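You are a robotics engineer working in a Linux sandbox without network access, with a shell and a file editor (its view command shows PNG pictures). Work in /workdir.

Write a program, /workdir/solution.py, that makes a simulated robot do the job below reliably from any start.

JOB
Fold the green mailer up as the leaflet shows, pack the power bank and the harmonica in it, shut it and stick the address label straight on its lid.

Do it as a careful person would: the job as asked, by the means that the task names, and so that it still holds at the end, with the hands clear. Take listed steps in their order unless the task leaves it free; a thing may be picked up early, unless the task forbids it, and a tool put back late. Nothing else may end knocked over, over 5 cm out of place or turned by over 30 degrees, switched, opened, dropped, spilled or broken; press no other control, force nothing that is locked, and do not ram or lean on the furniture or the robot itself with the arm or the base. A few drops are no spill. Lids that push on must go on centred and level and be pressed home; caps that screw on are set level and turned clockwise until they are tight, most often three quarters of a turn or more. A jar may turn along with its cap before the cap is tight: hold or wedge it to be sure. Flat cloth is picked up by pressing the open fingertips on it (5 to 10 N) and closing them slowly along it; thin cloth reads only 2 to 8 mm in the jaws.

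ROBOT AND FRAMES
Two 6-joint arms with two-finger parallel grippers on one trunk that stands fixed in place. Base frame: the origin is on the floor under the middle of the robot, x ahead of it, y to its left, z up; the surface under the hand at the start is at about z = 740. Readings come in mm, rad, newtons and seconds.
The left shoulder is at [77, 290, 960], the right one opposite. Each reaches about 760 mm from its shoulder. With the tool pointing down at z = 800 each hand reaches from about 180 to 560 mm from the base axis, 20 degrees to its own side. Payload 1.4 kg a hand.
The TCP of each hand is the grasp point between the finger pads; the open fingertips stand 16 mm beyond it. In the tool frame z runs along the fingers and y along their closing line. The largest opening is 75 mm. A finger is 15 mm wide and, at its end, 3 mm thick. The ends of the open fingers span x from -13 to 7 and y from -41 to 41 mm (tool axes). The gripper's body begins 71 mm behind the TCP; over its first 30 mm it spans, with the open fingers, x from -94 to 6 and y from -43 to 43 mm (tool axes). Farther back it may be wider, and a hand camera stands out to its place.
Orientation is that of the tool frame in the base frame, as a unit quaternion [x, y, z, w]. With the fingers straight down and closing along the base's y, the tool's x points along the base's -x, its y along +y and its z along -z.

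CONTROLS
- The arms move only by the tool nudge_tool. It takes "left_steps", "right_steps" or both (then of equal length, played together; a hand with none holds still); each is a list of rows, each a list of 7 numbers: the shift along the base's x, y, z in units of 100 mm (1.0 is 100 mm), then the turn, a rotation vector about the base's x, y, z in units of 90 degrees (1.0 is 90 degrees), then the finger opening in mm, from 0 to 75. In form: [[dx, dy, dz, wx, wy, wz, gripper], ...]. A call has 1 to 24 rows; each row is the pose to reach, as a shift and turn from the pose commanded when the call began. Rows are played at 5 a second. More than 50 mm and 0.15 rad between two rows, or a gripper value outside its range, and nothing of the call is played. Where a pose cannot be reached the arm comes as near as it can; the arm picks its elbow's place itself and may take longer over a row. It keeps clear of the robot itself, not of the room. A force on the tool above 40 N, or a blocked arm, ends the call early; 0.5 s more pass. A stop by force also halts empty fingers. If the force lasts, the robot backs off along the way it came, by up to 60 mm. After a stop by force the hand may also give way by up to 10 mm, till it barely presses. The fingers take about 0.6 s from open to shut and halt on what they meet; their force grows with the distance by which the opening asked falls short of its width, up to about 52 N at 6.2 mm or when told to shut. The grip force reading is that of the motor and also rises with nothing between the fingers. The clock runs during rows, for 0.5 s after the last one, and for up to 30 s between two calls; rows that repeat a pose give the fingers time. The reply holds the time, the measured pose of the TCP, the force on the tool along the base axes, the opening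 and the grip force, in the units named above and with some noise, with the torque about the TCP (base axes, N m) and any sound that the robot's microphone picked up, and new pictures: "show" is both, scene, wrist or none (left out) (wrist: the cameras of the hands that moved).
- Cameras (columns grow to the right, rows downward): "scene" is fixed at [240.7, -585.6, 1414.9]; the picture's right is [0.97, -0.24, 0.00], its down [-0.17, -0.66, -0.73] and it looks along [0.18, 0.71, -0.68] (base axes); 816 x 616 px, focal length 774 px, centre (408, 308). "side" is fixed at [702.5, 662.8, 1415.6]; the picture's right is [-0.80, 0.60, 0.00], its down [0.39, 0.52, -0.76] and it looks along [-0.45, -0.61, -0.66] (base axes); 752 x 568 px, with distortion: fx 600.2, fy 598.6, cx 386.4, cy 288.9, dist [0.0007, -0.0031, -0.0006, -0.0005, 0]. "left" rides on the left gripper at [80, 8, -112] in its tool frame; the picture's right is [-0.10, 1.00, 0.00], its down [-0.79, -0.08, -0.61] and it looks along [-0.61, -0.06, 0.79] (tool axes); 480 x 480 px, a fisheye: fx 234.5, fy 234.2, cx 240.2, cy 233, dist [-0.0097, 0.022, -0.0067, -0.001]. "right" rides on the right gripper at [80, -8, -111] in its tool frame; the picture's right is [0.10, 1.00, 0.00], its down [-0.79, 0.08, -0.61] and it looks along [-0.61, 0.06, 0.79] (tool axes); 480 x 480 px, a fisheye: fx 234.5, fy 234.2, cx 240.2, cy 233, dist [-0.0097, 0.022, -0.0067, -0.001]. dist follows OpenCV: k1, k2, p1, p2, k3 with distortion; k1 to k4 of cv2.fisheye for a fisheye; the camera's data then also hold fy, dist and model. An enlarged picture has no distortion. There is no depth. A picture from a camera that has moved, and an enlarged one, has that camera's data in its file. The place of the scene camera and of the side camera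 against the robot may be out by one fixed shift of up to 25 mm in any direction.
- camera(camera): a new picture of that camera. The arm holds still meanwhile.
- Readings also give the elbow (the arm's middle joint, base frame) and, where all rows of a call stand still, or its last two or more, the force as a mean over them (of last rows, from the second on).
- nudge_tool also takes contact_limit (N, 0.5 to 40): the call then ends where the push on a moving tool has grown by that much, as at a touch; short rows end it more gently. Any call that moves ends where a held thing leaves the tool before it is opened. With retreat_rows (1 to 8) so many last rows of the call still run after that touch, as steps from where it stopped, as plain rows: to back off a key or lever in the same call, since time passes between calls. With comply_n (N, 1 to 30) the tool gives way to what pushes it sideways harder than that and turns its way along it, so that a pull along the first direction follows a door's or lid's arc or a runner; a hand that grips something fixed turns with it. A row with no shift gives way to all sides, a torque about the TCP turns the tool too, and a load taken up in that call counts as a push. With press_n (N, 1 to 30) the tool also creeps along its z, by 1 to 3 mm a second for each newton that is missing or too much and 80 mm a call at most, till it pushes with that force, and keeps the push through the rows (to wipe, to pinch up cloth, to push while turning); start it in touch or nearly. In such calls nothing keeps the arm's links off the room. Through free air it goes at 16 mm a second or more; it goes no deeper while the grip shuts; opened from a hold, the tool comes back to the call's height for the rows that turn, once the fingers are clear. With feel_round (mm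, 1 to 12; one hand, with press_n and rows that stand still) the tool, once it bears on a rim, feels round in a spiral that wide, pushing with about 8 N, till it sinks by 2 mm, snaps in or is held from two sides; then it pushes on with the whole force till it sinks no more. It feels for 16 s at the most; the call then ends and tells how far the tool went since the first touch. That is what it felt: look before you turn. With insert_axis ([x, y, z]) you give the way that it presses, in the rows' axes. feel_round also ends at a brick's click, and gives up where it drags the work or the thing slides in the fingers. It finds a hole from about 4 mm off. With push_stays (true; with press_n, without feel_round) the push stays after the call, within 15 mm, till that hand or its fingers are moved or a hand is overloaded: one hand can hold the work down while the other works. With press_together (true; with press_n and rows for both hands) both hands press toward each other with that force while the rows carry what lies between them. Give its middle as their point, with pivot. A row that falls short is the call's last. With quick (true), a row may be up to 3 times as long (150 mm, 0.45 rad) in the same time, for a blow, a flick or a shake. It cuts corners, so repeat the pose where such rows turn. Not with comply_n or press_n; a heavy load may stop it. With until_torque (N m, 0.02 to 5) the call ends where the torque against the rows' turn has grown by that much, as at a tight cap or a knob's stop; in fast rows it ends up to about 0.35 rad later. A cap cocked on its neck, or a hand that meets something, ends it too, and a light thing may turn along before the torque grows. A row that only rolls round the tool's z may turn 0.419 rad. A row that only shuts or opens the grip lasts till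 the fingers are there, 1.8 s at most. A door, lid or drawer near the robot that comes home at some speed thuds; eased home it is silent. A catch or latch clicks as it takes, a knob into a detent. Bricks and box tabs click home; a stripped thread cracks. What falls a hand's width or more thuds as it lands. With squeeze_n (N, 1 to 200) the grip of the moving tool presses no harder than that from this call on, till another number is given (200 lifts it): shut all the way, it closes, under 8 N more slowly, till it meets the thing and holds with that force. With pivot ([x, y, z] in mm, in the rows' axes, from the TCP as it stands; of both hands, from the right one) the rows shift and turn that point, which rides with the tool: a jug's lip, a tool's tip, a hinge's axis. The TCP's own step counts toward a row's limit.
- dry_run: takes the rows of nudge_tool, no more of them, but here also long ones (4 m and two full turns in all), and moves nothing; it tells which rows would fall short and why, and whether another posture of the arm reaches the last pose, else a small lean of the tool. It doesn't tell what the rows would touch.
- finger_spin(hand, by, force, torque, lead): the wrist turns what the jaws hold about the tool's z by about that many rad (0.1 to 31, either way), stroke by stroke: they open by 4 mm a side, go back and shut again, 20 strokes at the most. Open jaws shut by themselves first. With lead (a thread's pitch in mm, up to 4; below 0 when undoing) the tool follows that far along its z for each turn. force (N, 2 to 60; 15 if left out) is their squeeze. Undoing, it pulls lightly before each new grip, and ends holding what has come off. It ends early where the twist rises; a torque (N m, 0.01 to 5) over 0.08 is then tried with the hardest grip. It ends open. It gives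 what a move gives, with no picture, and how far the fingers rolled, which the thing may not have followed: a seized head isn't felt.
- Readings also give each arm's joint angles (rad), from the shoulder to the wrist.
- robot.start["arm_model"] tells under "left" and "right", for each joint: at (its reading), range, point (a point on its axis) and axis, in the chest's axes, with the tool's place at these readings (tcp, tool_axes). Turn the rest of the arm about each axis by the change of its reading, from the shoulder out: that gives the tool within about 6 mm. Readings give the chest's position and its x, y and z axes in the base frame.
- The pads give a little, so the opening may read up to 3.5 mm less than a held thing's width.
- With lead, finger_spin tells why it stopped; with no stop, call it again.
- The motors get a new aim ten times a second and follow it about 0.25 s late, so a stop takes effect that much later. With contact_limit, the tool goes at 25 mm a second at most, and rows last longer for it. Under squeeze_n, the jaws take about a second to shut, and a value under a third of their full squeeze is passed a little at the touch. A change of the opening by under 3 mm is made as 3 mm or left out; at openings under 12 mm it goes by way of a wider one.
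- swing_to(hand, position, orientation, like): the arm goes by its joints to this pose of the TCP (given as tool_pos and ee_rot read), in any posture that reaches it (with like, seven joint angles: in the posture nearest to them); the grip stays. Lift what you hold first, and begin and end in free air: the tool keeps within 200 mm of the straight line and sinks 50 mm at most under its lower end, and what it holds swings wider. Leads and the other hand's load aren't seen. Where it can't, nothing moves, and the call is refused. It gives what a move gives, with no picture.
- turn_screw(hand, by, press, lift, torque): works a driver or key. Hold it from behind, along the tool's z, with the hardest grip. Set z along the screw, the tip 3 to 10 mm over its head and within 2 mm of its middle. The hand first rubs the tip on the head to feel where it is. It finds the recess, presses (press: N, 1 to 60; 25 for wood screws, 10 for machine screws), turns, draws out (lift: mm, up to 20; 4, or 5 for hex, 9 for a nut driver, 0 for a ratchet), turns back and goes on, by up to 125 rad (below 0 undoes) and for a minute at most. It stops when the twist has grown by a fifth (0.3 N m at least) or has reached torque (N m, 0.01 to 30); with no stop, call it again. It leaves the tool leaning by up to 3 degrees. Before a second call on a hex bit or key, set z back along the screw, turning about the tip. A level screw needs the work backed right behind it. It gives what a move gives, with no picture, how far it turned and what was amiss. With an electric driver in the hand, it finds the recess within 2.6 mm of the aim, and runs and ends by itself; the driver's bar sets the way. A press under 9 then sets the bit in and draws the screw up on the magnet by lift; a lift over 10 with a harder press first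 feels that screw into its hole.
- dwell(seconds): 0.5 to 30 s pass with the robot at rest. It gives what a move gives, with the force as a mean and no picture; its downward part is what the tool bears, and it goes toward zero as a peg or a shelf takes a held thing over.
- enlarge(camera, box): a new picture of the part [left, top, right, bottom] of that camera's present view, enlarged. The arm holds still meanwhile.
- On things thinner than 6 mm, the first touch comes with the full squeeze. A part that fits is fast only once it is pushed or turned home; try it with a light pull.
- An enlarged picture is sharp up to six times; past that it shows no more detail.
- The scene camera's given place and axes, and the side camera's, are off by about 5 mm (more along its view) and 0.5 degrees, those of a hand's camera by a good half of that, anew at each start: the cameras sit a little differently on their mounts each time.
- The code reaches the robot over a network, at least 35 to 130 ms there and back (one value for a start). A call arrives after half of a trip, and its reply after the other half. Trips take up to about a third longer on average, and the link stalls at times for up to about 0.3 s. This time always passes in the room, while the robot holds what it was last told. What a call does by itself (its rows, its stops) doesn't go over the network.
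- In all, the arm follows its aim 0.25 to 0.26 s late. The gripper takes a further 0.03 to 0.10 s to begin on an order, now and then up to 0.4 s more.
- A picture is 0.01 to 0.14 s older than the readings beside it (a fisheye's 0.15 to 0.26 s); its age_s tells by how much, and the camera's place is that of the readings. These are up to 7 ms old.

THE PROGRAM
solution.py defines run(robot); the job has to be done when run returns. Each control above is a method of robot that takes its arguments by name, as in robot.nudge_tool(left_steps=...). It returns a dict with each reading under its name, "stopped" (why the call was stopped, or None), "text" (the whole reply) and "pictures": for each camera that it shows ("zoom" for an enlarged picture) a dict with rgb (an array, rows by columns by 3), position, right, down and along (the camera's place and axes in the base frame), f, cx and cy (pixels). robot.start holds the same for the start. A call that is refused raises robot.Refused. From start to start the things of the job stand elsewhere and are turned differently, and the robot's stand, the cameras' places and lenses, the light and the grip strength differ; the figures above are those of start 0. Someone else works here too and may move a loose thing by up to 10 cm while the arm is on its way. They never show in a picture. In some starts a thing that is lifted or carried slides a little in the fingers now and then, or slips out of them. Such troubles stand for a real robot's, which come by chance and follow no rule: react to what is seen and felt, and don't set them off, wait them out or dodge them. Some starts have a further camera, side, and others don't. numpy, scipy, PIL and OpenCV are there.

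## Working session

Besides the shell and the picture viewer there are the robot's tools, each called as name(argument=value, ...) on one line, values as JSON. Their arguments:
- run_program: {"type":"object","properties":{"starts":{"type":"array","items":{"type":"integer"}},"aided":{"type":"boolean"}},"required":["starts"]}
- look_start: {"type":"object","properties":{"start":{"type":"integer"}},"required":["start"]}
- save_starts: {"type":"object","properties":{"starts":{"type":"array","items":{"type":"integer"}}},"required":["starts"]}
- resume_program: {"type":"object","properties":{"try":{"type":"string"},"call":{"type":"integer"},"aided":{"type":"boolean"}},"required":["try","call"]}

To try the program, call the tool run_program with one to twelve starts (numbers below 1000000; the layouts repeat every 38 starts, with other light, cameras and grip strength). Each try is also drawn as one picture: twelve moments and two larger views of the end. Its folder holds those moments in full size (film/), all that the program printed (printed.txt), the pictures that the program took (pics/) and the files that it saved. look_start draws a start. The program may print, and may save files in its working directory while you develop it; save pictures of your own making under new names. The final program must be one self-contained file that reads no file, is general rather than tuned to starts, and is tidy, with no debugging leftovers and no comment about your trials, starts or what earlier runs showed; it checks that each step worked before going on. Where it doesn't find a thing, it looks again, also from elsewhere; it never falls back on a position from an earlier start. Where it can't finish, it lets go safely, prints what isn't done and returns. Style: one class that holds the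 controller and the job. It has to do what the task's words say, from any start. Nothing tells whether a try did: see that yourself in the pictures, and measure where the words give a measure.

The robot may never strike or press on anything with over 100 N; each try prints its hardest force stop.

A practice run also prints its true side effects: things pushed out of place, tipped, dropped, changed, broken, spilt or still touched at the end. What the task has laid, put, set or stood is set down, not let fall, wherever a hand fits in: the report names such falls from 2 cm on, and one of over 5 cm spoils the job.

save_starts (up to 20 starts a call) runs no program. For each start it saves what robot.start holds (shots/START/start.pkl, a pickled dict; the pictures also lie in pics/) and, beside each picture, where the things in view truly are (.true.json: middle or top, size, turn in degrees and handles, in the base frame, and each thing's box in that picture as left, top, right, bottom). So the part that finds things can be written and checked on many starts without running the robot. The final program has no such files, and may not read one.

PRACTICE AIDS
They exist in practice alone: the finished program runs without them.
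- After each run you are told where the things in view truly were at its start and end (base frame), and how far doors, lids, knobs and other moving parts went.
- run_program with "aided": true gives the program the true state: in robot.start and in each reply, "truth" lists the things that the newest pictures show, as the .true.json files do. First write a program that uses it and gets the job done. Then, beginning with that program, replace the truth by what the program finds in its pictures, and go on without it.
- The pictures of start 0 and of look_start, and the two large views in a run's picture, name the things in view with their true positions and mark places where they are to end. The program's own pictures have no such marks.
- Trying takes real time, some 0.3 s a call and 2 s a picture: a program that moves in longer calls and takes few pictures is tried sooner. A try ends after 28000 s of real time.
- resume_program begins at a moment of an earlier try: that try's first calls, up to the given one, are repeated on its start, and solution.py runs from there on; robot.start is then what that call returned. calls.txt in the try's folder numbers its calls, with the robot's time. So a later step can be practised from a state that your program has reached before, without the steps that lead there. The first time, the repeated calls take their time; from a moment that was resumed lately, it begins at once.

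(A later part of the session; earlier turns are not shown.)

run_program(starts=[158,160,162,163,171,177,152,154,174,178,156,185], aided=true)

```text
start 158: the program ran to its end; ended at 1361 s after 776 calls; force stops 0; side effects: none; picture: runs/072_start158/film.png
truly, at the start (base frame, mm): green mailer middle [305.0, -2.0, 741.0], turned -74.0 degrees; power bank middle [417.0, 313.0, 749.0], turned -159.0 degrees; green mailer inside top [309.0, -1.0, 743.0], turned -74.0 degrees; harmonica middle [224.0, 297.0, 749.0], turned -160.0 degrees; address label middle [389.0, -367.0, 815.0], turned -118.0 degrees; green mailer right outer wall middle [342.0, -129.0, 741.0], turned to -0.0 degrees (shut 90.0, open 0.0); green mailer left wall top middle [258.0, 156.0, 741.0], turned to 0.0 degrees (shut 90.0, open 0.0); green mailer left outer wall middle [268.0, 125.0, 741.0], turned to -0.0 degrees (shut 90.0, open 0.0); green mailer left inner wall middle [249.0, 187.0, 741.0], turned to 0.0 degrees (shut 90.0, open 0.0); green mailer left back ear middle [353.0, 143.0, 741.0], turned to 0.0 degrees (shut 90.0, open 0.0); green mailer right wall top middle [351.0, -160.0, 741.0], turned to 0.0 degrees (shut 90.0, open 0.0); green mailer right front ear middle [257.0, -147.0, 741.0], turned to -0.0 degrees (shut 90.0, open 0.0); green mailer right inner wall middle [360.0, -191.0, 741.0], turned to 0.0 degrees (shut 90.0, open 0.0); green mailer right back ear middle [424.0, -99.0, 741.0], turned to 0.0 degrees (shut 90.0, open 0.0); green mailer front wall middle [221.0, -27.0, 741.0], turned to 0.0 degrees (shut 90.0, open 0.0); green mailer left front ear middle [186.0, 94.0, 741.0], turned to -0.0 degrees (shut 90.0, open 0.0)
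truly, at the end (base frame, mm): green mailer middle [387.0, 33.0, 741.0], turned -86.0 degrees; power bank middle [382.0, 81.0, 752.0], turned -176.0 degrees; green mailer inside top [391.0, 33.0, 743.0], turned -86.0 degrees; harmonica middle [386.0, 2.0, 752.0], turned 138.0 degrees; address label middle [384.0, 10.0, 799.0], turned -87.0 degrees; green mailer right wall top middle [393.0, -67.0, 799.0], turned to 93.5 degrees (shut 90.0, open 0.0); green mailer left wall top middle [380.0, 133.0, 800.0], turned to 87.4 degrees (shut 90.0, open 0.0); green mailer right outer wall middle [393.0, -70.0, 771.0], turned to 89.5 degrees (shut 90.0, open 0.0); green mailer left outer wall middle [380.0, 136.0, 771.0], turned to 89.5 degrees (shut 90.0, open 0.0); green mailer right inner wall middle [393.0, -63.0, 771.0], turned to 85.7 degrees (shut 90.0, open 0.0); green mailer left inner wall middle [381.0, 129.0, 771.0], turned to 91.9 degrees (shut 90.0, open 0.0); green mailer right lid wing middle [393.0, -58.0, 776.0], turned to 92.9 degrees (shut 90.0, open 0.0); green mailer left lid wing middle [381.0, 125.0, 776.0], turned to 91.0 degrees (shut 90.0, open 0.0); green mailer right back ear middle [425.0, -65.0, 769.0], turned to 89.5 degrees (shut 90.0, open 0.0); green mailer left back ear middle [413.0, 135.0, 769.0], turned to 89.5 degrees (shut 90.0, open 0.0); label feeder middle [426.0, -386.0, 777.0], turned -118.0 degrees
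truly, parts that move: green mailer right outer wall turns from 90 (shut) to 0 (open) degrees: -0 at the start, -0 to 90.4 on the way, 89.5 at the end; green mailer left wall top turns from 90 (shut) to 0 (open) degrees: 0 at the start, -0.2 to 99.5 on the way, 87.4 at the end; green mailer left outer wall turns from 90 (shut) to 0 (open) degrees: -0 at the start, -5.1 to 90.4 on the way, 89.5 at the end; green mailer left inner wall turns from 90 (shut) to 0 (open) degrees: 0 at the start, 0 to 108.7 on the way, 91.9 at the end; green mailer left back ear turns from 90 (shut) to 0 (open) degrees: 0 at the start, -47.2 to 167.8 on the way, 89.5 at the end; green mailer right wall top turns from 90 (shut) to 0 (open) degrees: 0 at the start, -0.1 to 99.6 on the way, 93.5 at the end; green mailer right front ear turns from 90 (shut) to 0 (open) degrees: -0 at the start, -69 to 172 on the way, 89.5 at the end; green mailer right inner wall turns from 90 (shut) to 0 (open) degrees: 0 at the start, 0 to 109 on the way, 85.7 at the end
The mailer is folded, packed, shut and labelled.

start 160: the program ran to its end; ended at 1312 s after 758 calls; force stops 0; side effects: none; picture: runs/072_start160/film.png
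truly, at the start (base frame, mm): green mailer middle [328.0, -42.0, 741.0], turned -52.0 degrees; power bank middle [510.0, 333.0, 749.0], turned -79.0 degrees; green mailer inside top [331.0, -40.0, 743.0], turned -52.0 degrees; harmonica middle [301.0, 286.0, 749.0], turned -139.0 degrees; address label middle [567.0, -286.0, 815.0], turned -95.0 degrees; green mailer front wall middle [259.0, -96.0, 741.0], turned to 0.0 degrees (shut 90.0, open 0.0); green mailer left lid wing middle [396.0, 155.0, 741.0], turned to 0.0 degrees (shut 90.0, open 0.0); green mailer right front ear middle [338.0, -195.0, 741.0], turned to -0.0 degrees (shut 90.0, open 0.0); green mailer right outer wall middle [410.0, -147.0, 741.0], turned to -0.0 degrees (shut 90.0, open 0.0); green mailer left back ear middle [319.0, 110.0, 741.0], turned to 0.0 degrees (shut 90.0, open 0.0); green mailer right wall top middle [430.0, -172.0, 741.0], turned to 0.0 degrees (shut 90.0, open 0.0); green mailer back wall middle [397.0, 12.0, 741.0], turned to -0.0 degrees (shut 90.0, open 0.0); green mailer right back ear middle [474.0, -88.0, 741.0], turned to 0.0 degrees (shut 90.0, open 0.0); green mailer right inner wall middle [449.0, -197.0, 741.0], turned to 0.0 degrees (shut 90.0, open 0.0); green mailer left inner wall middle [207.0, 112.0, 741.0], turned to 0.0 degrees (shut 90.0, open 0.0); green mailer left front ear middle [182.0, 3.0, 741.0], turned to -0.0 degrees (shut 90.0, open 0.0)
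truly, at the end (base frame, mm): green mailer middle [387.0, 9.0, 741.0], turned -89.0 degrees; power bank middle [385.0, 56.0, 752.0], turned -180.0 degrees; green mailer inside top [391.0, 9.0, 743.0], turned -89.0 degrees; harmonica middle [385.0, -24.0, 752.0], turned 135.0 degrees; address label middle [385.0, -15.0, 799.0], turned -90.0 degrees; green mailer left wall top middle [386.0, 109.0, 799.0], turned to 93.6 degrees (shut 90.0, open 0.0); green mailer right wall top middle [388.0, -92.0, 799.0], turned to 94.2 degrees (shut 90.0, open 0.0); green mailer left outer wall middle [386.0, 112.0, 771.0], turned to 89.5 degrees (shut 90.0, open 0.0); green mailer right outer wall middle [388.0, -95.0, 771.0], turned to 89.5 degrees (shut 90.0, open 0.0); green mailer left inner wall middle [386.0, 105.0, 771.0], turned to 85.7 degrees (shut 90.0, open 0.0); green mailer left lid wing middle [386.0, 99.0, 776.0], turned to 93.2 degrees (shut 90.0, open 0.0); green mailer right inner wall middle [388.0, -88.0, 770.0], turned to 85.1 degrees (shut 90.0, open 0.0); green mailer right lid wing middle [388.0, -82.0, 776.0], turned to 94.2 degrees (shut 90.0, open 0.0); green mailer left back ear middle [418.0, 109.0, 769.0], turned to 89.5 degrees (shut 90.0, open 0.0); green mailer right back ear middle [420.0, -91.0, 769.0], turned to 89.5 degrees (shut 90.0, open 0.0); green mailer lid middle [387.0, 9.0, 797.0], turned to 91.3 degrees (shut 90.0, open 0.0)
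truly, parts that move: green mailer front wall turns from 90 (shut) to 0 (open) degrees: 0 at the start, 0 to 158.4 on the way, 89.4 at the end; green mailer left lid wing turns from 90 (shut) to 0 (open) degrees: 0 at the start, -17 to 167.3 on the way, 93.2 at the end; green mailer right front ear turns from 90 (shut) to 0 (open) degrees: -0 at the start, -70 to 162.4 on the way, 89.5 at the end; green mailer right outer wall turns from 90 (shut) to 0 (open) degrees: -0 at the start, -0 to 90.4 on the way, 89.5 at the end; green mailer left back ear turns from 90 (shut) to 0 (open) degrees: 0 at the start, -44.1 to 170.2 on the way, 89.5 at the end; green mailer right wall top turns from 90 (shut) to 0 (open) degrees: 0 at the start, 0 to 99.6 on the way, 94.2 at the end; green mailer back wall turns from 90 (shut) to 0 (open) degrees: -0 at the start, -0 to 152.5 on the way, 91 at the end; green mailer right back ear turns from 90 (shut) to 0 (open) degrees: 0 at the start, -44.1 to 163.5 on the way, 89.5 at the end
The mailer is folded, packed, shut and labelled.

start 162: the program ran to its end; ended at 1362 s after 777 calls; force stops 0; side effects: none; picture: runs/072_start162/film.png
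truly, at the start (base frame, mm): green mailer middle [313.0, 17.0, 741.0], turned -108.0 degrees; power bank middle [501.0, 257.0, 749.0], turned 74.0 degrees; green mailer inside top [317.0, 16.0, 743.0], turned -108.0 degrees; harmonica middle [327.0, 340.0, 749.0], turned -142.0 degrees; address label middle [415.0, -309.0, 815.0], turned -53.0 degrees; green mailer right outer wall middle [271.0, -109.0, 741.0], turned to -0.0 degrees (shut 90.0, open 0.0); green mailer right wall top middle [261.0, -139.0, 741.0], turned to 0.0 degrees (shut 90.0, open 0.0); green mailer right front ear middle [191.0, -75.0, 741.0], turned to -0.0 degrees (shut 90.0, open 0.0); green mailer right inner wall middle [251.0, -170.0, 741.0], turned to 0.0 degrees (shut 90.0, open 0.0); green mailer right back ear middle [355.0, -130.0, 741.0], turned to 0.0 degrees (shut 90.0, open 0.0); green mailer front wall middle [230.0, 45.0, 741.0], turned to 0.0 degrees (shut 90.0, open 0.0); green mailer back wall middle [397.0, -11.0, 741.0], turned to -0.0 degrees (shut 90.0, open 0.0); green mailer right lid wing middle [444.0, -146.0, 741.0], turned to 0.0 degrees (shut 90.0, open 0.0); green mailer lid middle [479.0, -38.0, 741.0], turned to -0.0 degrees (shut 90.0, open 0.0); green mailer left outer wall middle [355.0, 143.0, 741.0], turned to -0.0 degrees (shut 90.0, open 0.0); green mailer left front ear middle [270.0, 164.0, 741.0], turned to -0.0 degrees (shut 90.0, open 0.0)
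truly, at the end (base frame, mm): green mailer middle [365.0, 102.0, 741.0], turned -79.0 degrees; power bank middle [351.0, 154.0, 752.0], turned 8.0 degrees; green mailer inside top [369.0, 103.0, 743.0], turned -79.0 degrees; harmonica middle [366.0, 75.0, 752.0], turned 144.0 degrees; address label middle [415.0, -309.0, 815.0], turned -53.0 degrees; green mailer left lid wing middle [345.0, 191.0, 815.0], turned to 93.8 degrees (shut 90.0, open 0.0); green mailer left wall top middle [346.0, 201.0, 799.0], turned to 93.6 degrees (shut 90.0, open 0.0); green mailer left outer wall middle [345.0, 204.0, 771.0], turned to 89.6 degrees (shut 90.0, open 0.0); label feeder middle [448.0, -284.0, 777.0], turned -53.0 degrees; green mailer left front ear middle [314.0, 194.0, 769.0], turned to 89.5 degrees (shut 90.0, open 0.0); green mailer left back ear middle [378.0, 207.0, 769.0], turned to 89.5 degrees (shut 90.0, open 0.0); green mailer tuck flap middle [305.0, 91.0, 857.0], turned to 50.5 degrees (shut 90.0, open 0.0); green mailer lid middle [375.0, 104.0, 832.0], turned to 54.4 degrees (shut 90.0, open 0.0); green mailer front wall middle [308.0, 91.0, 770.0], turned to 90.8 degrees (shut 90.0, open 0.0); green mailer back wall middle [422.0, 114.0, 771.0], turned to 91.2 degrees (shut 90.0, open 0.0); green mailer right lid wing middle [380.0, 13.0, 815.0], turned to 93.5 degrees (shut 90.0, open 0.0)
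truly, parts that move: green mailer right outer wall turns from 90 (shut) to 0 (open) degrees: -0 at the start, -0.4 to 90.4 on the way, 89.5 at the end; green mailer right wall top turns from 90 (shut) to 0 (open) degrees: 0 at the start, 0 to 99.6 on the way, 89.9 at the end; green mailer right front ear turns from 90 (shut) to 0 (open) degrees: -0 at the start, -61.6 to 163 on the way, 89.5 at the end; green mailer right inner wall turns from 90 (shut) to 0 (open) degrees: 0 at the start, 0 to 108.9 on the way, 89.4 at the end; green mailer right back ear turns from 90 (shut) to 0 (open) degrees: 0 at the start, -41.3 to 169.5 on the way, 89.5 at the end; green mailer front wall turns from 90 (shut) to 0 (open) degrees: 0 at the start, 0 to 155.9 on the way, 90.8 at the end; green mailer back wall turns from 90 (shut) to 0 (open) degrees: -0 at the start, -0 to 151.9 on the way, 91.2 at the end; green mailer right lid wing turns from 90 (shut) to 0 (open) degrees: 0 at the start, -5.2 to 171.9 on the way, 93.5 at the end
Stopped: could not shut the lid. Not done: shutting the lid, labelling.

start 163: the program ran to its end; ended at 1325 s after 724 calls; force stops 0; side effects: none; picture: runs/072_start163/film.png
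truly, at the start (base frame, mm): green mailer middle [289.0, 79.0, 741.0], turned -92.0 degrees; power bank middle [546.0, 347.0, 749.0], turned 168.0 degrees; green mailer inside top [293.0, 78.0, 743.0], turned -92.0 degrees; harmonica middle [271.0, 396.0, 749.0], turned 82.0 degrees; address label middle [417.0, -278.0, 815.0], turned -69.0 degrees; green mailer left inner wall middle [296.0, 275.0, 741.0], turned to 0.0 degrees (shut 90.0, open 0.0); green mailer right outer wall middle [285.0, -54.0, 741.0], turned to -0.0 degrees (shut 90.0, open 0.0); green mailer left wall top middle [295.0, 243.0, 741.0], turned to 0.0 degrees (shut 90.0, open 0.0); green mailer right wall top middle [284.0, -86.0, 741.0], turned to 0.0 degrees (shut 90.0, open 0.0); green mailer right front ear middle [198.0, -45.0, 741.0], turned to -0.0 degrees (shut 90.0, open 0.0); green mailer left outer wall middle [294.0, 211.0, 741.0], turned to -0.0 degrees (shut 90.0, open 0.0); green mailer right inner wall middle [283.0, -118.0, 741.0], turned to 0.0 degrees (shut 90.0, open 0.0); green mailer left front ear middle [207.0, 207.0, 741.0], turned to -0.0 degrees (shut 90.0, open 0.0); green mailer right back ear middle [372.0, -50.0, 741.0], turned to 0.0 degrees (shut 90.0, open 0.0); green mailer front wall middle [202.0, 81.0, 741.0], turned to 0.0 degrees (shut 90.0, open 0.0); green mailer left back ear middle [380.0, 202.0, 741.0], turned to 0.0 degrees (shut 90.0, open 0.0)
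truly, at the end (base frame, mm): green mailer middle [362.0, 116.0, 741.0], turned -83.0 degrees; power bank middle [357.0, 163.0, 752.0], turned -173.0 degrees; harmonica middle [366.0, 79.0, 752.0], turned -38.0 degrees; address label middle [368.0, 95.0, 799.0], turned -83.0 degrees; green mailer left wall top middle [350.0, 215.0, 799.0], turned to 93.6 degrees (shut 90.0, open 0.0); green mailer right wall top middle [374.0, 16.0, 799.0], turned to 90.8 degrees (shut 90.0, open 0.0); green mailer left front ear middle [318.0, 211.0, 769.0], turned to 89.5 degrees (shut 90.0, open 0.0); green mailer right front ear middle [341.0, 12.0, 769.0], turned to 89.5 degrees (shut 90.0, open 0.0); green mailer left outer wall middle [350.0, 218.0, 771.0], turned to 89.5 degrees (shut 90.0, open 0.0); green mailer right outer wall middle [375.0, 13.0, 771.0], turned to 89.5 degrees (shut 90.0, open 0.0); green mailer right inner wall middle [374.0, 20.0, 771.0], turned to 88.5 degrees (shut 90.0, open 0.0); green mailer left inner wall middle [351.0, 211.0, 771.0], turned to 85.7 degrees (shut 90.0, open 0.0); green mailer right lid wing middle [374.0, 26.0, 776.0], turned to 93.4 degrees (shut 90.0, open 0.0); green mailer left lid wing middle [352.0, 206.0, 776.0], turned to 94.2 degrees (shut 90.0, open 0.0); green mailer right back ear middle [407.0, 20.0, 769.0], turned to 89.5 degrees (shut 90.0, open 0.0); green mailer left back ear middle [383.0, 219.0, 769.0], turned to 89.5 degrees (shut 90.0, open 0.0)
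truly, parts that move: green mailer left inner wall turns from 90 (shut) to 0 (open) degrees: 0 at the start, 0 to 107.1 on the way, 85.7 at the end; green mailer right outer wall turns from 90 (shut) to 0 (open) degrees: -0 at the start, -0.4 to 90.4 on the way, 89.5 at the end; green mailer left wall top turns from 90 (shut) to 0 (open) degrees: 0 at the start, -0.3 to 99.3 on the way, 93.6 at the end; green mailer right wall top turns from 90 (shut) to 0 (open) degrees: 0 at the start, -0.2 to 99.6 on the way, 90.8 at the end; green mailer right front ear turns from 90 (shut) to 0 (open) degrees: -0 at the start, -69.4 to 166.4 on the way, 89.5 at the end; green mailer left outer wall turns from 90 (shut) to 0 (open) degrees: -0 at the start, -4.3 to 90.5 on the way, 89.5 at the end; green mailer right inner wall turns from 90 (shut) to 0 (open) degrees: 0 at the start, -0.1 to 104 on the way, 88.5 at the end; green mailer left front ear turns from 90 (shut) to 0 (open) degrees: -0 at the start, -69.4 to 168.2 on the way, 89.5 at the end
The mailer is folded, packed, shut and labelled.

start 171: the program ran to its end; ended at 1455 s after 804 calls; force stops 0; side effects: none; picture: runs/072_start171/film.png
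truly, at the start (base frame, mm): green mailer middle [410.0, 8.0, 741.0], turned -126.0 degrees; power bank middle [397.0, 281.0, 749.0], turned 18.0 degrees; green mailer inside top [413.0, 5.0, 743.0], turned -126.0 degrees; harmonica middle [605.0, 251.0, 749.0], turned -163.0 degrees; address label middle [657.0, -240.0, 815.0], turned -111.0 degrees; green mailer right outer wall middle [332.0, -100.0, 741.0], turned to -0.0 degrees (shut 90.0, open 0.0); green mailer right wall top middle [313.0, -126.0, 741.0], turned to 0.0 degrees (shut 90.0, open 0.0); green mailer right inner wall middle [294.0, -151.0, 741.0], turned to 0.0 degrees (shut 90.0, open 0.0); green mailer right front ear middle [266.0, -43.0, 741.0], turned to -0.0 degrees (shut 90.0, open 0.0); green mailer front wall middle [339.0, 59.0, 741.0], turned to 0.0 degrees (shut 90.0, open 0.0); green mailer right back ear middle [406.0, -145.0, 741.0], turned to 0.0 degrees (shut 90.0, open 0.0); green mailer left front ear middle [414.0, 160.0, 741.0], turned to -0.0 degrees (shut 90.0, open 0.0); green mailer back wall middle [481.0, -44.0, 741.0], turned to -0.0 degrees (shut 90.0, open 0.0); green mailer left outer wall middle [488.0, 115.0, 741.0], turned to -0.0 degrees (shut 90.0, open 0.0); green mailer right lid wing middle [485.0, -188.0, 741.0], turned to 0.0 degrees (shut 90.0, open 0.0); green mailer left wall top middle [507.0, 141.0, 741.0], turned to 0.0 degrees (shut 90.0, open 0.0)
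truly, at the end (base frame, mm): green mailer middle [378.0, 19.0, 741.0], turned -87.0 degrees; power bank middle [373.0, 67.0, 752.0], turned 2.0 degrees; green mailer inside top [382.0, 20.0, 743.0], turned -87.0 degrees; harmonica middle [379.0, -15.0, 752.0], turned 137.0 degrees; address label middle [381.0, -4.0, 799.0], turned -87.0 degrees; green mailer left wall top middle [372.0, 119.0, 799.0], turned to 93.4 degrees (shut 90.0, open 0.0); green mailer right wall top middle [383.0, -81.0, 799.0], turned to 92.0 degrees (shut 90.0, open 0.0); green mailer left front ear middle [339.0, 118.0, 770.0], turned to 89.5 degrees (shut 90.0, open 0.0); green mailer left outer wall middle [372.0, 123.0, 771.0], turned to 89.5 degrees (shut 90.0, open 0.0); green mailer right front ear middle [350.0, -82.0, 770.0], turned to 89.5 degrees (shut 90.0, open 0.0); green mailer right outer wall middle [383.0, -84.0, 771.0], turned to 89.5 degrees (shut 90.0, open 0.0); green mailer left inner wall middle [373.0, 116.0, 771.0], turned to 85.9 degrees (shut 90.0, open 0.0); green mailer left lid wing middle [373.0, 110.0, 776.0], turned to 94.4 degrees (shut 90.0, open 0.0); green mailer right inner wall middle [383.0, -77.0, 771.0], turned to 87.3 degrees (shut 90.0, open 0.0); green mailer right lid wing middle [383.0, -71.0, 776.0], turned to 95.0 degrees (shut 90.0, open 0.0); green mailer left back ear middle [405.0, 121.0, 769.0], turned to 89.5 degrees (shut 90.0, open 0.0)
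truly, parts that move: green mailer right outer wall turns from 90 (shut) to 0 (open) degrees: -0 at the start, -0 to 90.4 on the way, 89.5 at the end; green mailer right wall top turns from 90 (shut) to 0 (open) degrees: 0 at the start, 0 to 99.7 on the way, 92 at the end; green mailer right inner wall turns from 90 (shut) to 0 (open) degrees: 0 at the start, 0 to 107.7 on the way, 87.3 at the end; green mailer right front ear turns from 90 (shut) to 0 (open) degrees: -0 at the start, -70.4 to 164.8 on the way, 89.5 at the end; green mailer front wall turns from 90 (shut) to 0 (open) degrees: 0 at the start, 0 to 158.6 on the way, 89.3 at the end; green mailer right back ear turns from 90 (shut) to 0 (open) degrees: 0 at the start, -47.5 to 164 on the way, 89.5 at the end; green mailer left front ear turns from 90 (shut) to 0 (open) degrees: -0 at the start, -70.4 to 165.3 on the way, 89.5 at the end; green mailer back wall turns from 90 (shut) to 0 (open) degrees: -0 at the start, -0 to 153.5 on the way, 91.2 at the end
The mailer is folded, packed, shut and labelled.

start 177: the program ran to its end; ended at 1597 s after 909 calls; force stops 0; side effects: none; picture: runs/072_start177/film.png
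truly, at the start (base frame, mm): green mailer middle [450.0, -162.0, 741.0], turned -63.0 degrees; power bank middle [611.0, 157.0, 749.0], turned -101.0 degrees; green mailer inside top [453.0, -160.0, 743.0], turned -63.0 degrees; harmonica middle [475.0, 153.0, 749.0], turned 178.0 degrees; address label middle [631.0, -493.0, 815.0], turned -63.0 degrees; green mailer front wall middle [371.0, -202.0, 741.0], turned to 0.0 degrees (shut 90.0, open 0.0); green mailer right front ear middle [429.0, -313.0, 741.0], turned to -0.0 degrees (shut 90.0, open 0.0); green mailer right outer wall middle [510.0, -280.0, 741.0], turned to -0.0 degrees (shut 90.0, open 0.0); green mailer left front ear middle [315.0, -89.0, 741.0], turned to -0.0 degrees (shut 90.0, open 0.0); green mailer right wall top middle [524.0, -309.0, 741.0], turned to 0.0 degrees (shut 90.0, open 0.0); green mailer right inner wall middle [539.0, -337.0, 741.0], turned to 0.0 degrees (shut 90.0, open 0.0); green mailer left outer wall middle [390.0, -44.0, 741.0], turned to -0.0 degrees (shut 90.0, open 0.0); green mailer back wall middle [528.0, -122.0, 741.0], turned to -0.0 degrees (shut 90.0, open 0.0); green mailer right back ear middle [584.0, -235.0, 741.0], turned to 0.0 degrees (shut 90.0, open 0.0); green mailer left wall top middle [375.0, -15.0, 741.0], turned to 0.0 degrees (shut 90.0, open 0.0); green mailer left inner wall middle [360.0, 14.0, 741.0], turned to 0.0 degrees (shut 90.0, open 0.0)
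truly, at the end (base frame, mm): green mailer middle [358.0, 5.0, 741.0], turned -74.0 degrees; power bank middle [343.0, 50.0, 752.0], turned 17.0 degrees; green mailer inside top [362.0, 6.0, 743.0], turned -74.0 degrees; harmonica middle [369.0, -27.0, 752.0], turned 152.0 degrees; address label middle [361.0, -21.0, 799.0], turned -74.0 degrees; green mailer right wall top middle [386.0, -91.0, 799.0], turned to 93.7 degrees (shut 90.0, open 0.0); green mailer left wall top middle [330.0, 101.0, 799.0], turned to 93.5 degrees (shut 90.0, open 0.0); green mailer right front ear middle [354.0, -100.0, 769.0], turned to 89.5 degrees (shut 90.0, open 0.0); green mailer left front ear middle [298.0, 92.0, 769.0], turned to 89.5 degrees (shut 90.0, open 0.0); green mailer left outer wall middle [329.0, 105.0, 771.0], turned to 89.5 degrees (shut 90.0, open 0.0); green mailer right outer wall middle [387.0, -94.0, 771.0], turned to 89.5 degrees (shut 90.0, open 0.0); green mailer right inner wall middle [385.0, -87.0, 771.0], turned to 85.6 degrees (shut 90.0, open 0.0); green mailer left inner wall middle [331.0, 98.0, 771.0], turned to 85.8 degrees (shut 90.0, open 0.0); green mailer right lid wing middle [384.0, -81.0, 776.0], turned to 94.8 degrees (shut 90.0, open 0.0); green mailer left lid wing middle [333.0, 92.0, 776.0], turned to 95.3 degrees (shut 90.0, open 0.0); green mailer left back ear middle [361.0, 110.0, 769.0], turned to 89.5 degrees (shut 90.0, open 0.0)
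truly, parts that move: green mailer front wall turns from 90 (shut) to 0 (open) degrees: 0 at the start, 0 to 157.8 on the way, 89.4 at the end; green mailer right front ear turns from 90 (shut) to 0 (open) degrees: -0 at the start, -67.8 to 164.6 on the way, 89.5 at the end; green mailer right outer wall turns from 90 (shut) to 0 (open) degrees: -0 at the start, -0 to 90.4 on the way, 89.5 at the end; green mailer left front ear turns from 90 (shut) to 0 (open) degrees: -0 at the start, -67.8 to 163.4 on the way, 89.5 at the end; green mailer right wall top turns from 90 (shut) to 0 (open) degrees: 0 at the start, 0 to 99.7 on the way, 93.7 at the end; green mailer right inner wall turns from 90 (shut) to 0 (open) degrees: 0 at the start, -0.1 to 107.7 on the way, 85.6 at the end; green mailer left outer wall turns from 90 (shut) to 0 (open) degrees: -0 at the start, -5 to 90.4 on the way, 89.5 at the end; green mailer back wall turns from 90 (shut) to 0 (open) degrees: -0 at the start, -0 to 153.5 on the way, 91 at the end
The mailer is folded, packed, shut and labelled.

start 152: the program ran to its end; ended at 1297 s after 724 calls; force stops 0; side effects: none; picture: runs/072_start152/film.png
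truly, at the start (base frame, mm): green mailer middle [317.0, -29.0, 741.0], turned -80.0 degrees; power bank middle [453.0, 216.0, 749.0], turned 151.0 degrees; green mailer inside top [321.0, -28.0, 743.0], turned -80.0 degrees; harmonica middle [330.0, 402.0, 749.0], turned 77.0 degrees; address label middle [443.0, -248.0, 815.0], turned -102.0 degrees; green mailer left inner wall middle [284.0, 165.0, 741.0], turned to 0.0 degrees (shut 90.0, open 0.0); green mailer left wall top middle [289.0, 134.0, 741.0], turned to 0.0 degrees (shut 90.0, open 0.0); green mailer left back ear middle [381.0, 110.0, 741.0], turned to 0.0 degrees (shut 90.0, open 0.0); green mailer left outer wall middle [295.0, 102.0, 741.0], turned to -0.0 degrees (shut 90.0, open 0.0); green mailer right outer wall middle [340.0, -159.0, 741.0], turned to -0.0 degrees (shut 90.0, open 0.0); green mailer right front ear middle [253.0, -168.0, 741.0], turned to -0.0 degrees (shut 90.0, open 0.0); green mailer right wall top middle [345.0, -191.0, 741.0], turned to 0.0 degrees (shut 90.0, open 0.0); green mailer right inner wall middle [350.0, -223.0, 741.0], turned to 0.0 degrees (shut 90.0, open 0.0); green mailer left lid wing middle [471.0, 113.0, 741.0], turned to 0.0 degrees (shut 90.0, open 0.0); green mailer front wall middle [231.0, -44.0, 741.0], turned to 0.0 degrees (shut 90.0, open 0.0); green mailer right back ear middle [424.0, -138.0, 741.0], turned to 0.0 degrees (shut 90.0, open 0.0)
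truly, at the end (base frame, mm): green mailer middle [377.0, 121.0, 741.0], turned -88.0 degrees; power bank middle [374.0, 168.0, 752.0], turned -177.0 degrees; green mailer inside top [381.0, 121.0, 743.0], turned -88.0 degrees; harmonica middle [375.0, 88.0, 752.0], turned -43.0 degrees; address label middle [381.0, 101.0, 799.0], turned -89.0 degrees; green mailer left wall top middle [373.0, 221.0, 799.0], turned to 93.5 degrees (shut 90.0, open 0.0); green mailer right wall top middle [380.0, 21.0, 800.0], turned to 88.9 degrees (shut 90.0, open 0.0); green mailer left front ear middle [340.0, 220.0, 769.0], turned to 89.5 degrees (shut 90.0, open 0.0); green mailer left outer wall middle [373.0, 225.0, 771.0], turned to 89.5 degrees (shut 90.0, open 0.0); green mailer left inner wall middle [374.0, 217.0, 771.0], turned to 85.8 degrees (shut 90.0, open 0.0); green mailer left lid wing middle [374.0, 212.0, 776.0], turned to 93.2 degrees (shut 90.0, open 0.0); green mailer right front ear middle [347.0, 20.0, 769.0], turned to 89.5 degrees (shut 90.0, open 0.0); green mailer right outer wall middle [380.0, 18.0, 771.0], turned to 89.5 degrees (shut 90.0, open 0.0); green mailer left back ear middle [406.0, 222.0, 769.0], turned to 89.5 degrees (shut 90.0, open 0.0); green mailer right inner wall middle [380.0, 25.0, 771.0], turned to 90.4 degrees (shut 90.0, open 0.0); green mailer right lid wing middle [380.0, 31.0, 776.0], turned to 95.3 degrees (shut 90.0, open 0.0)
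truly, parts that move: green mailer left inner wall turns from 90 (shut) to 0 (open) degrees: 0 at the start, 0 to 109.8 on the way, 85.8 at the end; green mailer left wall top turns from 90 (shut) to 0 (open) degrees: 0 at the start, -0.3 to 99.3 on the way, 93.5 at the end; green mailer left back ear turns from 90 (shut) to 0 (open) degrees: 0 at the start, -48.9 to 168.6 on the way, 89.5 at the end; green mailer left outer wall turns from 90 (shut) to 0 (open) degrees: -0 at the start, -5 to 90.4 on the way, 89.5 at the end; green mailer right outer wall turns from 90 (shut) to 0 (open) degrees: -0 at the start, -0.1 to 90.4 on the way, 89.5 at the end; green mailer right front ear turns from 90 (shut) to 0 (open) degrees: -0 at the start, -41.7 to 168 on the way, 89.5 at the end; green mailer right wall top turns from 90 (shut) to 0 (open) degrees: 0 at the start, -0.1 to 99.6 on the way, 88.9 at the end; green mailer right inner wall turns from 90 (shut) to 0 (open) degrees: 0 at the start, 0 to 107.3 on the way, 90.4 at the end
The mailer is folded, packed, shut and labelled.

start 154: the program ran to its end; ended at 1314 s after 765 calls; force stops 0; side effects: none; picture: runs/072_start154/film.png
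truly, at the start (base frame, mm): green mailer middle [309.0, 52.0, 741.0], turned -125.0 degrees; power bank middle [516.0, 180.0, 749.0], turned 64.0 degrees; green mailer inside top [312.0, 49.0, 743.0], turned -125.0 degrees; harmonica middle [320.0, 253.0, 749.0], turned 163.0 degrees; address label middle [345.0, -424.0, 815.0], turned -111.0 degrees; green mailer left front ear middle [310.0, 205.0, 741.0], turned to -0.0 degrees (shut 90.0, open 0.0); green mailer front wall middle [237.0, 102.0, 741.0], turned to 0.0 degrees (shut 90.0, open 0.0); green mailer left outer wall middle [385.0, 160.0, 741.0], turned to -0.0 degrees (shut 90.0, open 0.0); green mailer right outer wall middle [233.0, -57.0, 741.0], turned to -0.0 degrees (shut 90.0, open 0.0); green mailer right wall top middle [214.0, -83.0, 741.0], turned to 0.0 degrees (shut 90.0, open 0.0); green mailer right back ear middle [307.0, -101.0, 741.0], turned to 0.0 degrees (shut 90.0, open 0.0); green mailer left wall top middle [403.0, 187.0, 741.0], turned to 0.0 degrees (shut 90.0, open 0.0); green mailer right inner wall middle [196.0, -109.0, 741.0], turned to 0.0 degrees (shut 90.0, open 0.0); green mailer left inner wall middle [421.0, 213.0, 741.0], turned to 0.0 degrees (shut 90.0, open 0.0); green mailer right front ear middle [165.0, -2.0, 741.0], turned to -0.0 degrees (shut 90.0, open 0.0); green mailer right lid wing middle [388.0, -142.0, 741.0], turned to 0.0 degrees (shut 90.0, open 0.0)
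truly, at the end (base frame, mm): green mailer middle [365.0, 17.0, 741.0], turned -90.0 degrees; power bank middle [363.0, 59.0, 752.0], turned -1.0 degrees; harmonica middle [362.0, -16.0, 752.0], turned 134.0 degrees; address label middle [358.0, 0.0, 799.0], turned -90.0 degrees; green mailer right wall top middle [365.0, -83.0, 799.0], turned to 92.7 degrees (shut 90.0, open 0.0); green mailer left wall top middle [365.0, 118.0, 799.0], turned to 92.7 degrees (shut 90.0, open 0.0); green mailer right front ear middle [332.0, -83.0, 769.0], turned to 89.5 degrees (shut 90.0, open 0.0); green mailer right outer wall middle [365.0, -86.0, 771.0], turned to 89.5 degrees (shut 90.0, open 0.0); green mailer left front ear middle [332.0, 117.0, 769.0], turned to 89.5 degrees (shut 90.0, open 0.0); green mailer left outer wall middle [365.0, 121.0, 771.0], turned to 89.5 degrees (shut 90.0, open 0.0); green mailer right inner wall middle [365.0, -79.0, 771.0], turned to 86.6 degrees (shut 90.0, open 0.0); green mailer right lid wing middle [366.0, -73.0, 776.0], turned to 93.2 degrees (shut 90.0, open 0.0); green mailer left inner wall middle [365.0, 114.0, 771.0], turned to 86.6 degrees (shut 90.0, open 0.0); green mailer left lid wing middle [366.0, 108.0, 776.0], turned to 94.6 degrees (shut 90.0, open 0.0); green mailer right back ear middle [398.0, -83.0, 769.0], turned to 89.5 degrees (shut 90.0, open 0.0); green mailer left back ear middle [398.0, 118.0, 769.0], turned to 89.5 degrees (shut 90.0, open 0.0)
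truly, parts that move: green mailer left front ear turns from 90 (shut) to 0 (open) degrees: -0 at the start, -66 to 172 on the way, 89.5 at the end; green mailer front wall turns from 90 (shut) to 0 (open) degrees: 0 at the start, 0 to 157.2 on the way, 89.4 at the end; green mailer left outer wall turns from 90 (shut) to 0 (open) degrees: -0 at the start, -5.2 to 90.6 on the way, 89.5 at the end; green mailer right outer wall turns from 90 (shut) to 0 (open) degrees: -0 at the start, -0 to 90.5 on the way, 89.5 at the end; green mailer right wall top turns from 90 (shut) to 0 (open) degrees: 0 at the start, 0 to 99.6 on the way, 92.7 at the end; green mailer right back ear turns from 90 (shut) to 0 (open) degrees: 0 at the start, -51.8 to 166.1 on the way, 89.5 at the end; green mailer left wall top turns from 90 (shut) to 0 (open) degrees: 0 at the start, -0.3 to 94.1 on the way, 92.7 at the end; green mailer right inner wall turns from 90 (shut) to 0 (open) degrees: 0 at the start, 0 to 108.9 on the way, 86.6 at the end
The mailer is folded, packed, shut and labelled.

start 174: the program ran to its end; ended at 1369 s after 760 calls; force stops 0; side effects: none; picture: runs/072_start174/film.png
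truly, at the start (base frame, mm): green mailer middle [433.0, -18.0, 741.0], turned -84.0 degrees; power bank middle [643.0, 252.0, 749.0], turned -94.0 degrees; green mailer inside top [437.0, -18.0, 743.0], turned -84.0 degrees; harmonica middle [398.0, 369.0, 749.0], turned 136.0 degrees; address label middle [523.0, -353.0, 815.0], turned -76.0 degrees; green mailer left inner wall middle [414.0, 178.0, 741.0], turned to 0.0 degrees (shut 90.0, open 0.0); green mailer left wall top middle [417.0, 146.0, 741.0], turned to 0.0 degrees (shut 90.0, open 0.0); green mailer left front ear middle [335.0, 99.0, 741.0], turned to -0.0 degrees (shut 90.0, open 0.0); green mailer left outer wall middle [421.0, 114.0, 741.0], turned to -0.0 degrees (shut 90.0, open 0.0); green mailer left back ear middle [508.0, 116.0, 741.0], turned to 0.0 degrees (shut 90.0, open 0.0); green mailer front wall middle [346.0, -26.0, 741.0], turned to 0.0 degrees (shut 90.0, open 0.0); green mailer right front ear middle [359.0, -152.0, 741.0], turned to -0.0 degrees (shut 90.0, open 0.0); green mailer left lid wing middle [597.0, 112.0, 741.0], turned to 0.0 degrees (shut 90.0, open 0.0); green mailer back wall middle [521.0, -10.0, 741.0], turned to -0.0 degrees (shut 90.0, open 0.0); green mailer right outer wall middle [446.0, -150.0, 741.0], turned to -0.0 degrees (shut 90.0, open 0.0); green mailer right wall top middle [449.0, -182.0, 741.0], turned to 0.0 degrees (shut 90.0, open 0.0)
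truly, at the end (base frame, mm): green mailer middle [396.0, 2.0, 741.0], turned -92.0 degrees; power bank middle [396.0, 50.0, 752.0], turned 177.0 degrees; green mailer inside top [400.0, 2.0, 743.0], turned -92.0 degrees; harmonica middle [394.0, -31.0, 752.0], turned 133.0 degrees; address label middle [397.0, -16.0, 799.0], turned -91.0 degrees; green mailer left wall top middle [400.0, 102.0, 799.0], turned to 92.9 degrees (shut 90.0, open 0.0); green mailer right wall top middle [392.0, -98.0, 799.0], turned to 92.8 degrees (shut 90.0, open 0.0); green mailer left front ear middle [367.0, 103.0, 770.0], turned to 89.5 degrees (shut 90.0, open 0.0); green mailer left outer wall middle [400.0, 106.0, 771.0], turned to 89.5 degrees (shut 90.0, open 0.0); green mailer right front ear middle [359.0, -97.0, 770.0], turned to 89.5 degrees (shut 90.0, open 0.0); green mailer left inner wall middle [400.0, 98.0, 771.0], turned to 86.4 degrees (shut 90.0, open 0.0); green mailer right outer wall middle [392.0, -101.0, 771.0], turned to 89.5 degrees (shut 90.0, open 0.0); green mailer left lid wing middle [400.0, 93.0, 776.0], turned to 92.6 degrees (shut 90.0, open 0.0); green mailer right inner wall middle [392.0, -94.0, 771.0], turned to 86.5 degrees (shut 90.0, open 0.0); green mailer right lid wing middle [392.0, -88.0, 776.0], turned to 93.9 degrees (shut 90.0, open 0.0); green mailer left back ear middle [433.0, 101.0, 769.0], turned to 89.5 degrees (shut 90.0, open 0.0)
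truly, parts that move: green mailer left inner wall turns from 90 (shut) to 0 (open) degrees: 0 at the start, -0.1 to 99.6 on the way, 86.4 at the end; green mailer left wall top turns from 90 (shut) to 0 (open) degrees: 0 at the start, -0.2 to 99.6 on the way, 92.9 at the end; green mailer left front ear turns from 90 (shut) to 0 (open) degrees: -0 at the start, -69 to 163.4 on the way, 89.5 at the end; green mailer left outer wall turns from 90 (shut) to 0 (open) degrees: -0 at the start, -4.8 to 90.4 on the way, 89.5 at the end; green mailer left back ear turns from 90 (shut) to 0 (open) degrees: 0 at the start, -48.9 to 172 on the way, 89.5 at the end; green mailer front wall turns from 90 (shut) to 0 (open) degrees: 0 at the start, 0 to 158.1 on the way, 89.3 at the end; green mailer right front ear turns from 90 (shut) to 0 (open) degrees: -0 at the start, -69 to 164.2 on the way, 89.5 at the end; green mailer left lid wing turns from 90 (shut) to 0 (open) degrees: 0 at the start, -16.3 to 171.2 on the way, 92.6 at the end
The mailer is folded, packed, shut and labelled.

start 178: the program ran to its end; ended at 1311 s after 757 calls; force stops 0; side effects: none; picture: runs/072_start178/film.png
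truly, at the start (base frame, mm): green mailer middle [397.0, 31.0, 741.0], turned -85.0 degrees; power bank middle [577.0, 229.0, 749.0], turned -164.0 degrees; green mailer inside top [401.0, 31.0, 743.0], turned -85.0 degrees; harmonica middle [336.0, 299.0, 749.0], turned 42.0 degrees; address label middle [488.0, -223.0, 815.0], turned -106.0 degrees; green mailer right front ear middle [322.0, -102.0, 741.0], turned to -0.0 degrees (shut 90.0, open 0.0); green mailer left wall top middle [382.0, 195.0, 741.0], turned to 0.0 degrees (shut 90.0, open 0.0); green mailer left outer wall middle [385.0, 163.0, 741.0], turned to -0.0 degrees (shut 90.0, open 0.0); green mailer left front ear middle [299.0, 149.0, 741.0], turned to -0.0 degrees (shut 90.0, open 0.0); green mailer left inner wall middle [380.0, 227.0, 741.0], turned to 0.0 degrees (shut 90.0, open 0.0); green mailer right outer wall middle [409.0, -101.0, 741.0], turned to -0.0 degrees (shut 90.0, open 0.0); green mailer front wall middle [309.0, 23.0, 741.0], turned to 0.0 degrees (shut 90.0, open 0.0); green mailer right wall top middle [411.0, -133.0, 741.0], turned to 0.0 degrees (shut 90.0, open 0.0); green mailer right inner wall middle [414.0, -165.0, 741.0], turned to 0.0 degrees (shut 90.0, open 0.0); green mailer left back ear middle [472.0, 164.0, 741.0], turned to 0.0 degrees (shut 90.0, open 0.0); green mailer right back ear middle [494.0, -87.0, 741.0], turned to 0.0 degrees (shut 90.0, open 0.0)
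truly, at the end (base frame, mm): green mailer middle [377.0, 29.0, 741.0], turned -91.0 degrees; power bank middle [378.0, 76.0, 752.0], turned 179.0 degrees; green mailer inside top [381.0, 29.0, 743.0], turned -91.0 degrees; harmonica middle [376.0, -4.0, 752.0], turned -46.0 degrees; address label middle [375.0, 6.0, 799.0], turned -91.0 degrees; green mailer left wall top middle [379.0, 130.0, 799.0], turned to 92.7 degrees (shut 90.0, open 0.0); green mailer right wall top middle [375.0, -71.0, 799.0], turned to 92.0 degrees (shut 90.0, open 0.0); green mailer left front ear middle [346.0, 130.0, 769.0], turned to 89.5 degrees (shut 90.0, open 0.0); green mailer left outer wall middle [379.0, 133.0, 771.0], turned to 89.5 degrees (shut 90.0, open 0.0); green mailer left inner wall middle [379.0, 126.0, 771.0], turned to 86.6 degrees (shut 90.0, open 0.0); green mailer right front ear middle [342.0, -70.0, 769.0], turned to 89.5 degrees (shut 90.0, open 0.0); green mailer left lid wing middle [379.0, 120.0, 776.0], turned to 92.4 degrees (shut 90.0, open 0.0); green mailer right outer wall middle [375.0, -74.0, 771.0], turned to 89.5 degrees (shut 90.0, open 0.0); green mailer right inner wall middle [375.0, -67.0, 771.0], turned to 87.3 degrees (shut 90.0, open 0.0); green mailer right lid wing middle [375.0, -62.0, 776.0], turned to 92.1 degrees (shut 90.0, open 0.0); green mailer left back ear middle [412.0, 129.0, 769.0], turned to 89.5 degrees (shut 90.0, open 0.0)
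truly, parts that move: green mailer right front ear turns from 90 (shut) to 0 (open) degrees: -0 at the start, -70.3 to 171.1 on the way, 89.5 at the end; green mailer left wall top turns from 90 (shut) to 0 (open) degrees: 0 at the start, -0.3 to 98.4 on the way, 92.7 at the end; green mailer left outer wall turns from 90 (shut) to 0 (open) degrees: -0 at the start, -4.7 to 90.6 on the way, 89.5 at the end; green mailer left front ear turns from 90 (shut) to 0 (open) degrees: -0 at the start, -70.3 to 172 on the way, 89.5 at the end; green mailer left inner wall turns from 90 (shut) to 0 (open) degrees: 0 at the start, 0 to 103.7 on the way, 86.6 at the end; green mailer right outer wall turns from 90 (shut) to 0 (open) degrees: -0 at the start, -0 to 90.4 on the way, 89.5 at the end; green mailer front wall turns from 90 (shut) to 0 (open) degrees: 0 at the start, 0 to 158.5 on the way, 89.4 at the end; green mailer right wall top turns from 90 (shut) to 0 (open) degrees: 0 at the start, 0 to 99.7 on the way, 92 at the end
The mailer is folded, packed, shut and labelled.

start 156: the program ran to its end; ended at 1443 s after 811 calls; force stops 0; side effects: none; picture: runs/072_start156/film.png
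truly, at the start (base frame, mm): green mailer middle [478.0, -136.0, 741.0], turned 128.0 degrees; power bank middle [363.0, 276.0, 749.0], turned -97.0 degrees; green mailer inside top [475.0, -138.0, 743.0], turned 128.0 degrees; harmonica middle [554.0, 236.0, 749.0], turned -10.0 degrees; address label middle [610.0, -425.0, 815.0], turned -59.0 degrees; green mailer right inner wall middle [358.0, 20.0, 741.0], turned to 0.0 degrees (shut 90.0, open 0.0); green mailer right wall top middle [377.0, -5.0, 741.0], turned to 0.0 degrees (shut 90.0, open 0.0); green mailer right outer wall middle [397.0, -31.0, 741.0], turned to -0.0 degrees (shut 90.0, open 0.0); green mailer right back ear middle [333.0, -89.0, 741.0], turned to 0.0 degrees (shut 90.0, open 0.0); green mailer right lid wing middle [270.0, -153.0, 741.0], turned to 0.0 degrees (shut 90.0, open 0.0); green mailer lid middle [340.0, -242.0, 741.0], turned to -0.0 degrees (shut 90.0, open 0.0); green mailer right front ear middle [470.0, 17.0, 741.0], turned to -0.0 degrees (shut 90.0, open 0.0); green mailer tuck flap middle [275.0, -293.0, 741.0], turned to -0.0 degrees (shut 90.0, open 0.0); green mailer back wall middle [408.0, -190.0, 741.0], turned to -0.0 degrees (shut 90.0, open 0.0); green mailer left lid wing middle [408.0, -333.0, 741.0], turned to 0.0 degrees (shut 90.0, open 0.0); green mailer left back ear middle [487.0, -288.0, 741.0], turned to 0.0 degrees (shut 90.0, open 0.0)
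truly, at the end (base frame, mm): green mailer middle [426.0, -1.0, 741.0], turned -70.0 degrees; power bank middle [408.0, 41.0, 752.0], turned 21.0 degrees; green mailer inside top [429.0, 1.0, 743.0], turned -70.0 degrees; harmonica middle [438.0, -34.0, 752.0], turned -25.0 degrees; address label middle [427.0, -28.0, 799.0], turned -71.0 degrees; green mailer left wall top middle [391.0, 94.0, 799.0], turned to 93.1 degrees (shut 90.0, open 0.0); green mailer right wall top middle [460.0, -95.0, 799.0], turned to 93.5 degrees (shut 90.0, open 0.0); green mailer left front ear middle [360.0, 82.0, 770.0], turned to 89.5 degrees (shut 90.0, open 0.0); green mailer left outer wall middle [390.0, 97.0, 771.0], turned to 89.5 degrees (shut 90.0, open 0.0); green mailer right front ear middle [428.0, -106.0, 770.0], turned to 89.5 degrees (shut 90.0, open 0.0); green mailer right outer wall middle [461.0, -98.0, 771.0], turned to 89.5 degrees (shut 90.0, open 0.0); green mailer left inner wall middle [393.0, 90.0, 771.0], turned to 86.1 degrees (shut 90.0, open 0.0); green mailer left lid wing middle [395.0, 85.0, 776.0], turned to 93.4 degrees (shut 90.0, open 0.0); green mailer right inner wall middle [458.0, -91.0, 771.0], turned to 85.8 degrees (shut 90.0, open 0.0); green mailer right lid wing middle [456.0, -85.0, 776.0], turned to 95.4 degrees (shut 90.0, open 0.0); green mailer left back ear middle [422.0, 105.0, 769.0], turned to 89.5 degrees (shut 90.0, open 0.0)
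truly, parts that move: green mailer right inner wall turns from 90 (shut) to 0 (open) degrees: 0 at the start, 0 to 109.6 on the way, 85.8 at the end; green mailer right wall top turns from 90 (shut) to 0 (open) degrees: 0 at the start, 0 to 99.6 on the way, 93.5 at the end; green mailer right outer wall turns from 90 (shut) to 0 (open) degrees: -0 at the start, -0 to 90.4 on the way, 89.5 at the end; green mailer right back ear turns from 90 (shut) to 0 (open) degrees: 0 at the start, -52.9 to 164.9 on the way, 89.5 at the end; green mailer right lid wing turns from 90 (shut) to 0 (open) degrees: 0 at the start, -4.5 to 170.2 on the way, 95.4 at the end; green mailer lid turns from 90 (shut) to 0 (open) degrees: -0 at the start, -45.9 to 91.5 on the way, 91.1 at the end; green mailer right front ear turns from 90 (shut) to 0 (open) degrees: -0 at the start, -69.5 to 167 on the way, 89.5 at the end; green mailer tuck flap turns from 90 (shut) to 0 (open) degrees: -0 at the start, -0.6 to 131 on the way, 88.4 at the end
The mailer is folded, packed, shut and labelled.

start 185: the program ran to its end; ended at 1523 s after 838 calls; force stops 0; side effects: none; picture: runs/072_start185/film.png
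truly, at the start (base frame, mm): green mailer middle [351.0, -100.0, 741.0], turned 44.0 degrees; power bank middle [304.0, 258.0, 749.0], turned 159.0 degrees; green mailer inside top [349.0, -97.0, 743.0], turned 44.0 degrees; harmonica middle [543.0, 142.0, 749.0], turned 65.0 degrees; address label middle [524.0, -374.0, 815.0], turned -64.0 degrees; green mailer left front ear middle [320.0, -250.0, 741.0], turned to -0.0 degrees (shut 90.0, open 0.0); green mailer lid middle [231.0, 26.0, 741.0], turned to -0.0 degrees (shut 90.0, open 0.0); green mailer right lid wing middle [312.0, 105.0, 741.0], turned to 0.0 degrees (shut 90.0, open 0.0); green mailer left outer wall middle [255.0, -192.0, 741.0], turned to -0.0 degrees (shut 90.0, open 0.0); green mailer front wall middle [412.0, -164.0, 741.0], turned to 0.0 degrees (shut 90.0, open 0.0); green mailer back wall middle [290.0, -36.0, 741.0], turned to -0.0 degrees (shut 90.0, open 0.0); green mailer tuck flap middle [174.0, 86.0, 741.0], turned to -0.0 degrees (shut 90.0, open 0.0); green mailer left wall top middle [232.0, -214.0, 741.0], turned to 0.0 degrees (shut 90.0, open 0.0); green mailer right back ear middle [383.0, 49.0, 741.0], turned to 0.0 degrees (shut 90.0, open 0.0); green mailer left inner wall middle [209.0, -236.0, 741.0], turned to 0.0 degrees (shut 90.0, open 0.0); green mailer left back ear middle [200.0, -124.0, 741.0], turned to 0.0 degrees (shut 90.0, open 0.0)
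truly, at the end (base frame, mm): green mailer middle [403.0, 16.0, 741.0], turned -71.0 degrees; power bank middle [386.0, 58.0, 752.0], turned -161.0 degrees; green mailer inside top [406.0, 17.0, 743.0], turned -71.0 degrees; harmonica middle [410.0, -17.0, 752.0], turned 154.0 degrees; address label middle [402.0, -1.0, 799.0], turned -72.0 degrees; green mailer left wall top middle [370.0, 111.0, 799.0], turned to 93.6 degrees (shut 90.0, open 0.0); green mailer right wall top middle [435.0, -79.0, 799.0], turned to 93.4 degrees (shut 90.0, open 0.0); green mailer left front ear middle [339.0, 100.0, 770.0], turned to 89.5 degrees (shut 90.0, open 0.0); green mailer left outer wall middle [369.0, 114.0, 771.0], turned to 89.5 degrees (shut 90.0, open 0.0); green mailer right front ear middle [404.0, -90.0, 770.0], turned to 89.5 degrees (shut 90.0, open 0.0); green mailer left inner wall middle [371.0, 107.0, 771.0], turned to 85.7 degrees (shut 90.0, open 0.0); green mailer right outer wall middle [436.0, -82.0, 771.0], turned to 89.5 degrees (shut 90.0, open 0.0); green mailer left lid wing middle [373.0, 101.0, 776.0], turned to 94.0 degrees (shut 90.0, open 0.0); green mailer right inner wall middle [434.0, -75.0, 771.0], turned to 85.8 degrees (shut 90.0, open 0.0); green mailer right lid wing middle [432.0, -70.0, 776.0], turned to 93.8 degrees (shut 90.0, open 0.0); green mailer left back ear middle [401.0, 121.0, 769.0], turned to 89.5 degrees (shut 90.0, open 0.0)
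truly, parts that move: green mailer left front ear turns from 90 (shut) to 0 (open) degrees: -0 at the start, -71.9 to 165.5 on the way, 89.5 at the end; green mailer lid turns from 90 (shut) to 0 (open) degrees: -0 at the start, -49.3 to 91.5 on the way, 91.2 at the end; green mailer right lid wing turns from 90 (shut) to 0 (open) degrees: 0 at the start, -7.3 to 172 on the way, 93.8 at the end; green mailer left outer wall turns from 90 (shut) to 0 (open) degrees: -0 at the start, -4.5 to 90.4 on the way, 89.5 at the end; green mailer front wall turns from 90 (shut) to 0 (open) degrees: 0 at the start, 0 to 159 on the way, 89.3 at the end; green mailer back wall turns from 90 (shut) to 0 (open) degrees: -0 at the start, -0 to 154.3 on the way, 91.1 at the end; green mailer tuck flap turns from 90 (shut) to 0 (open) degrees: -0 at the start, -0.6 to 131.6 on the way, 88.4 at the end; green mailer left wall top turns from 90 (shut) to 0 (open) degrees: 0 at the start, -0.2 to 99.4 on the way, 93.6 at the end
The mailer is folded, packed, shut and labelled.
```

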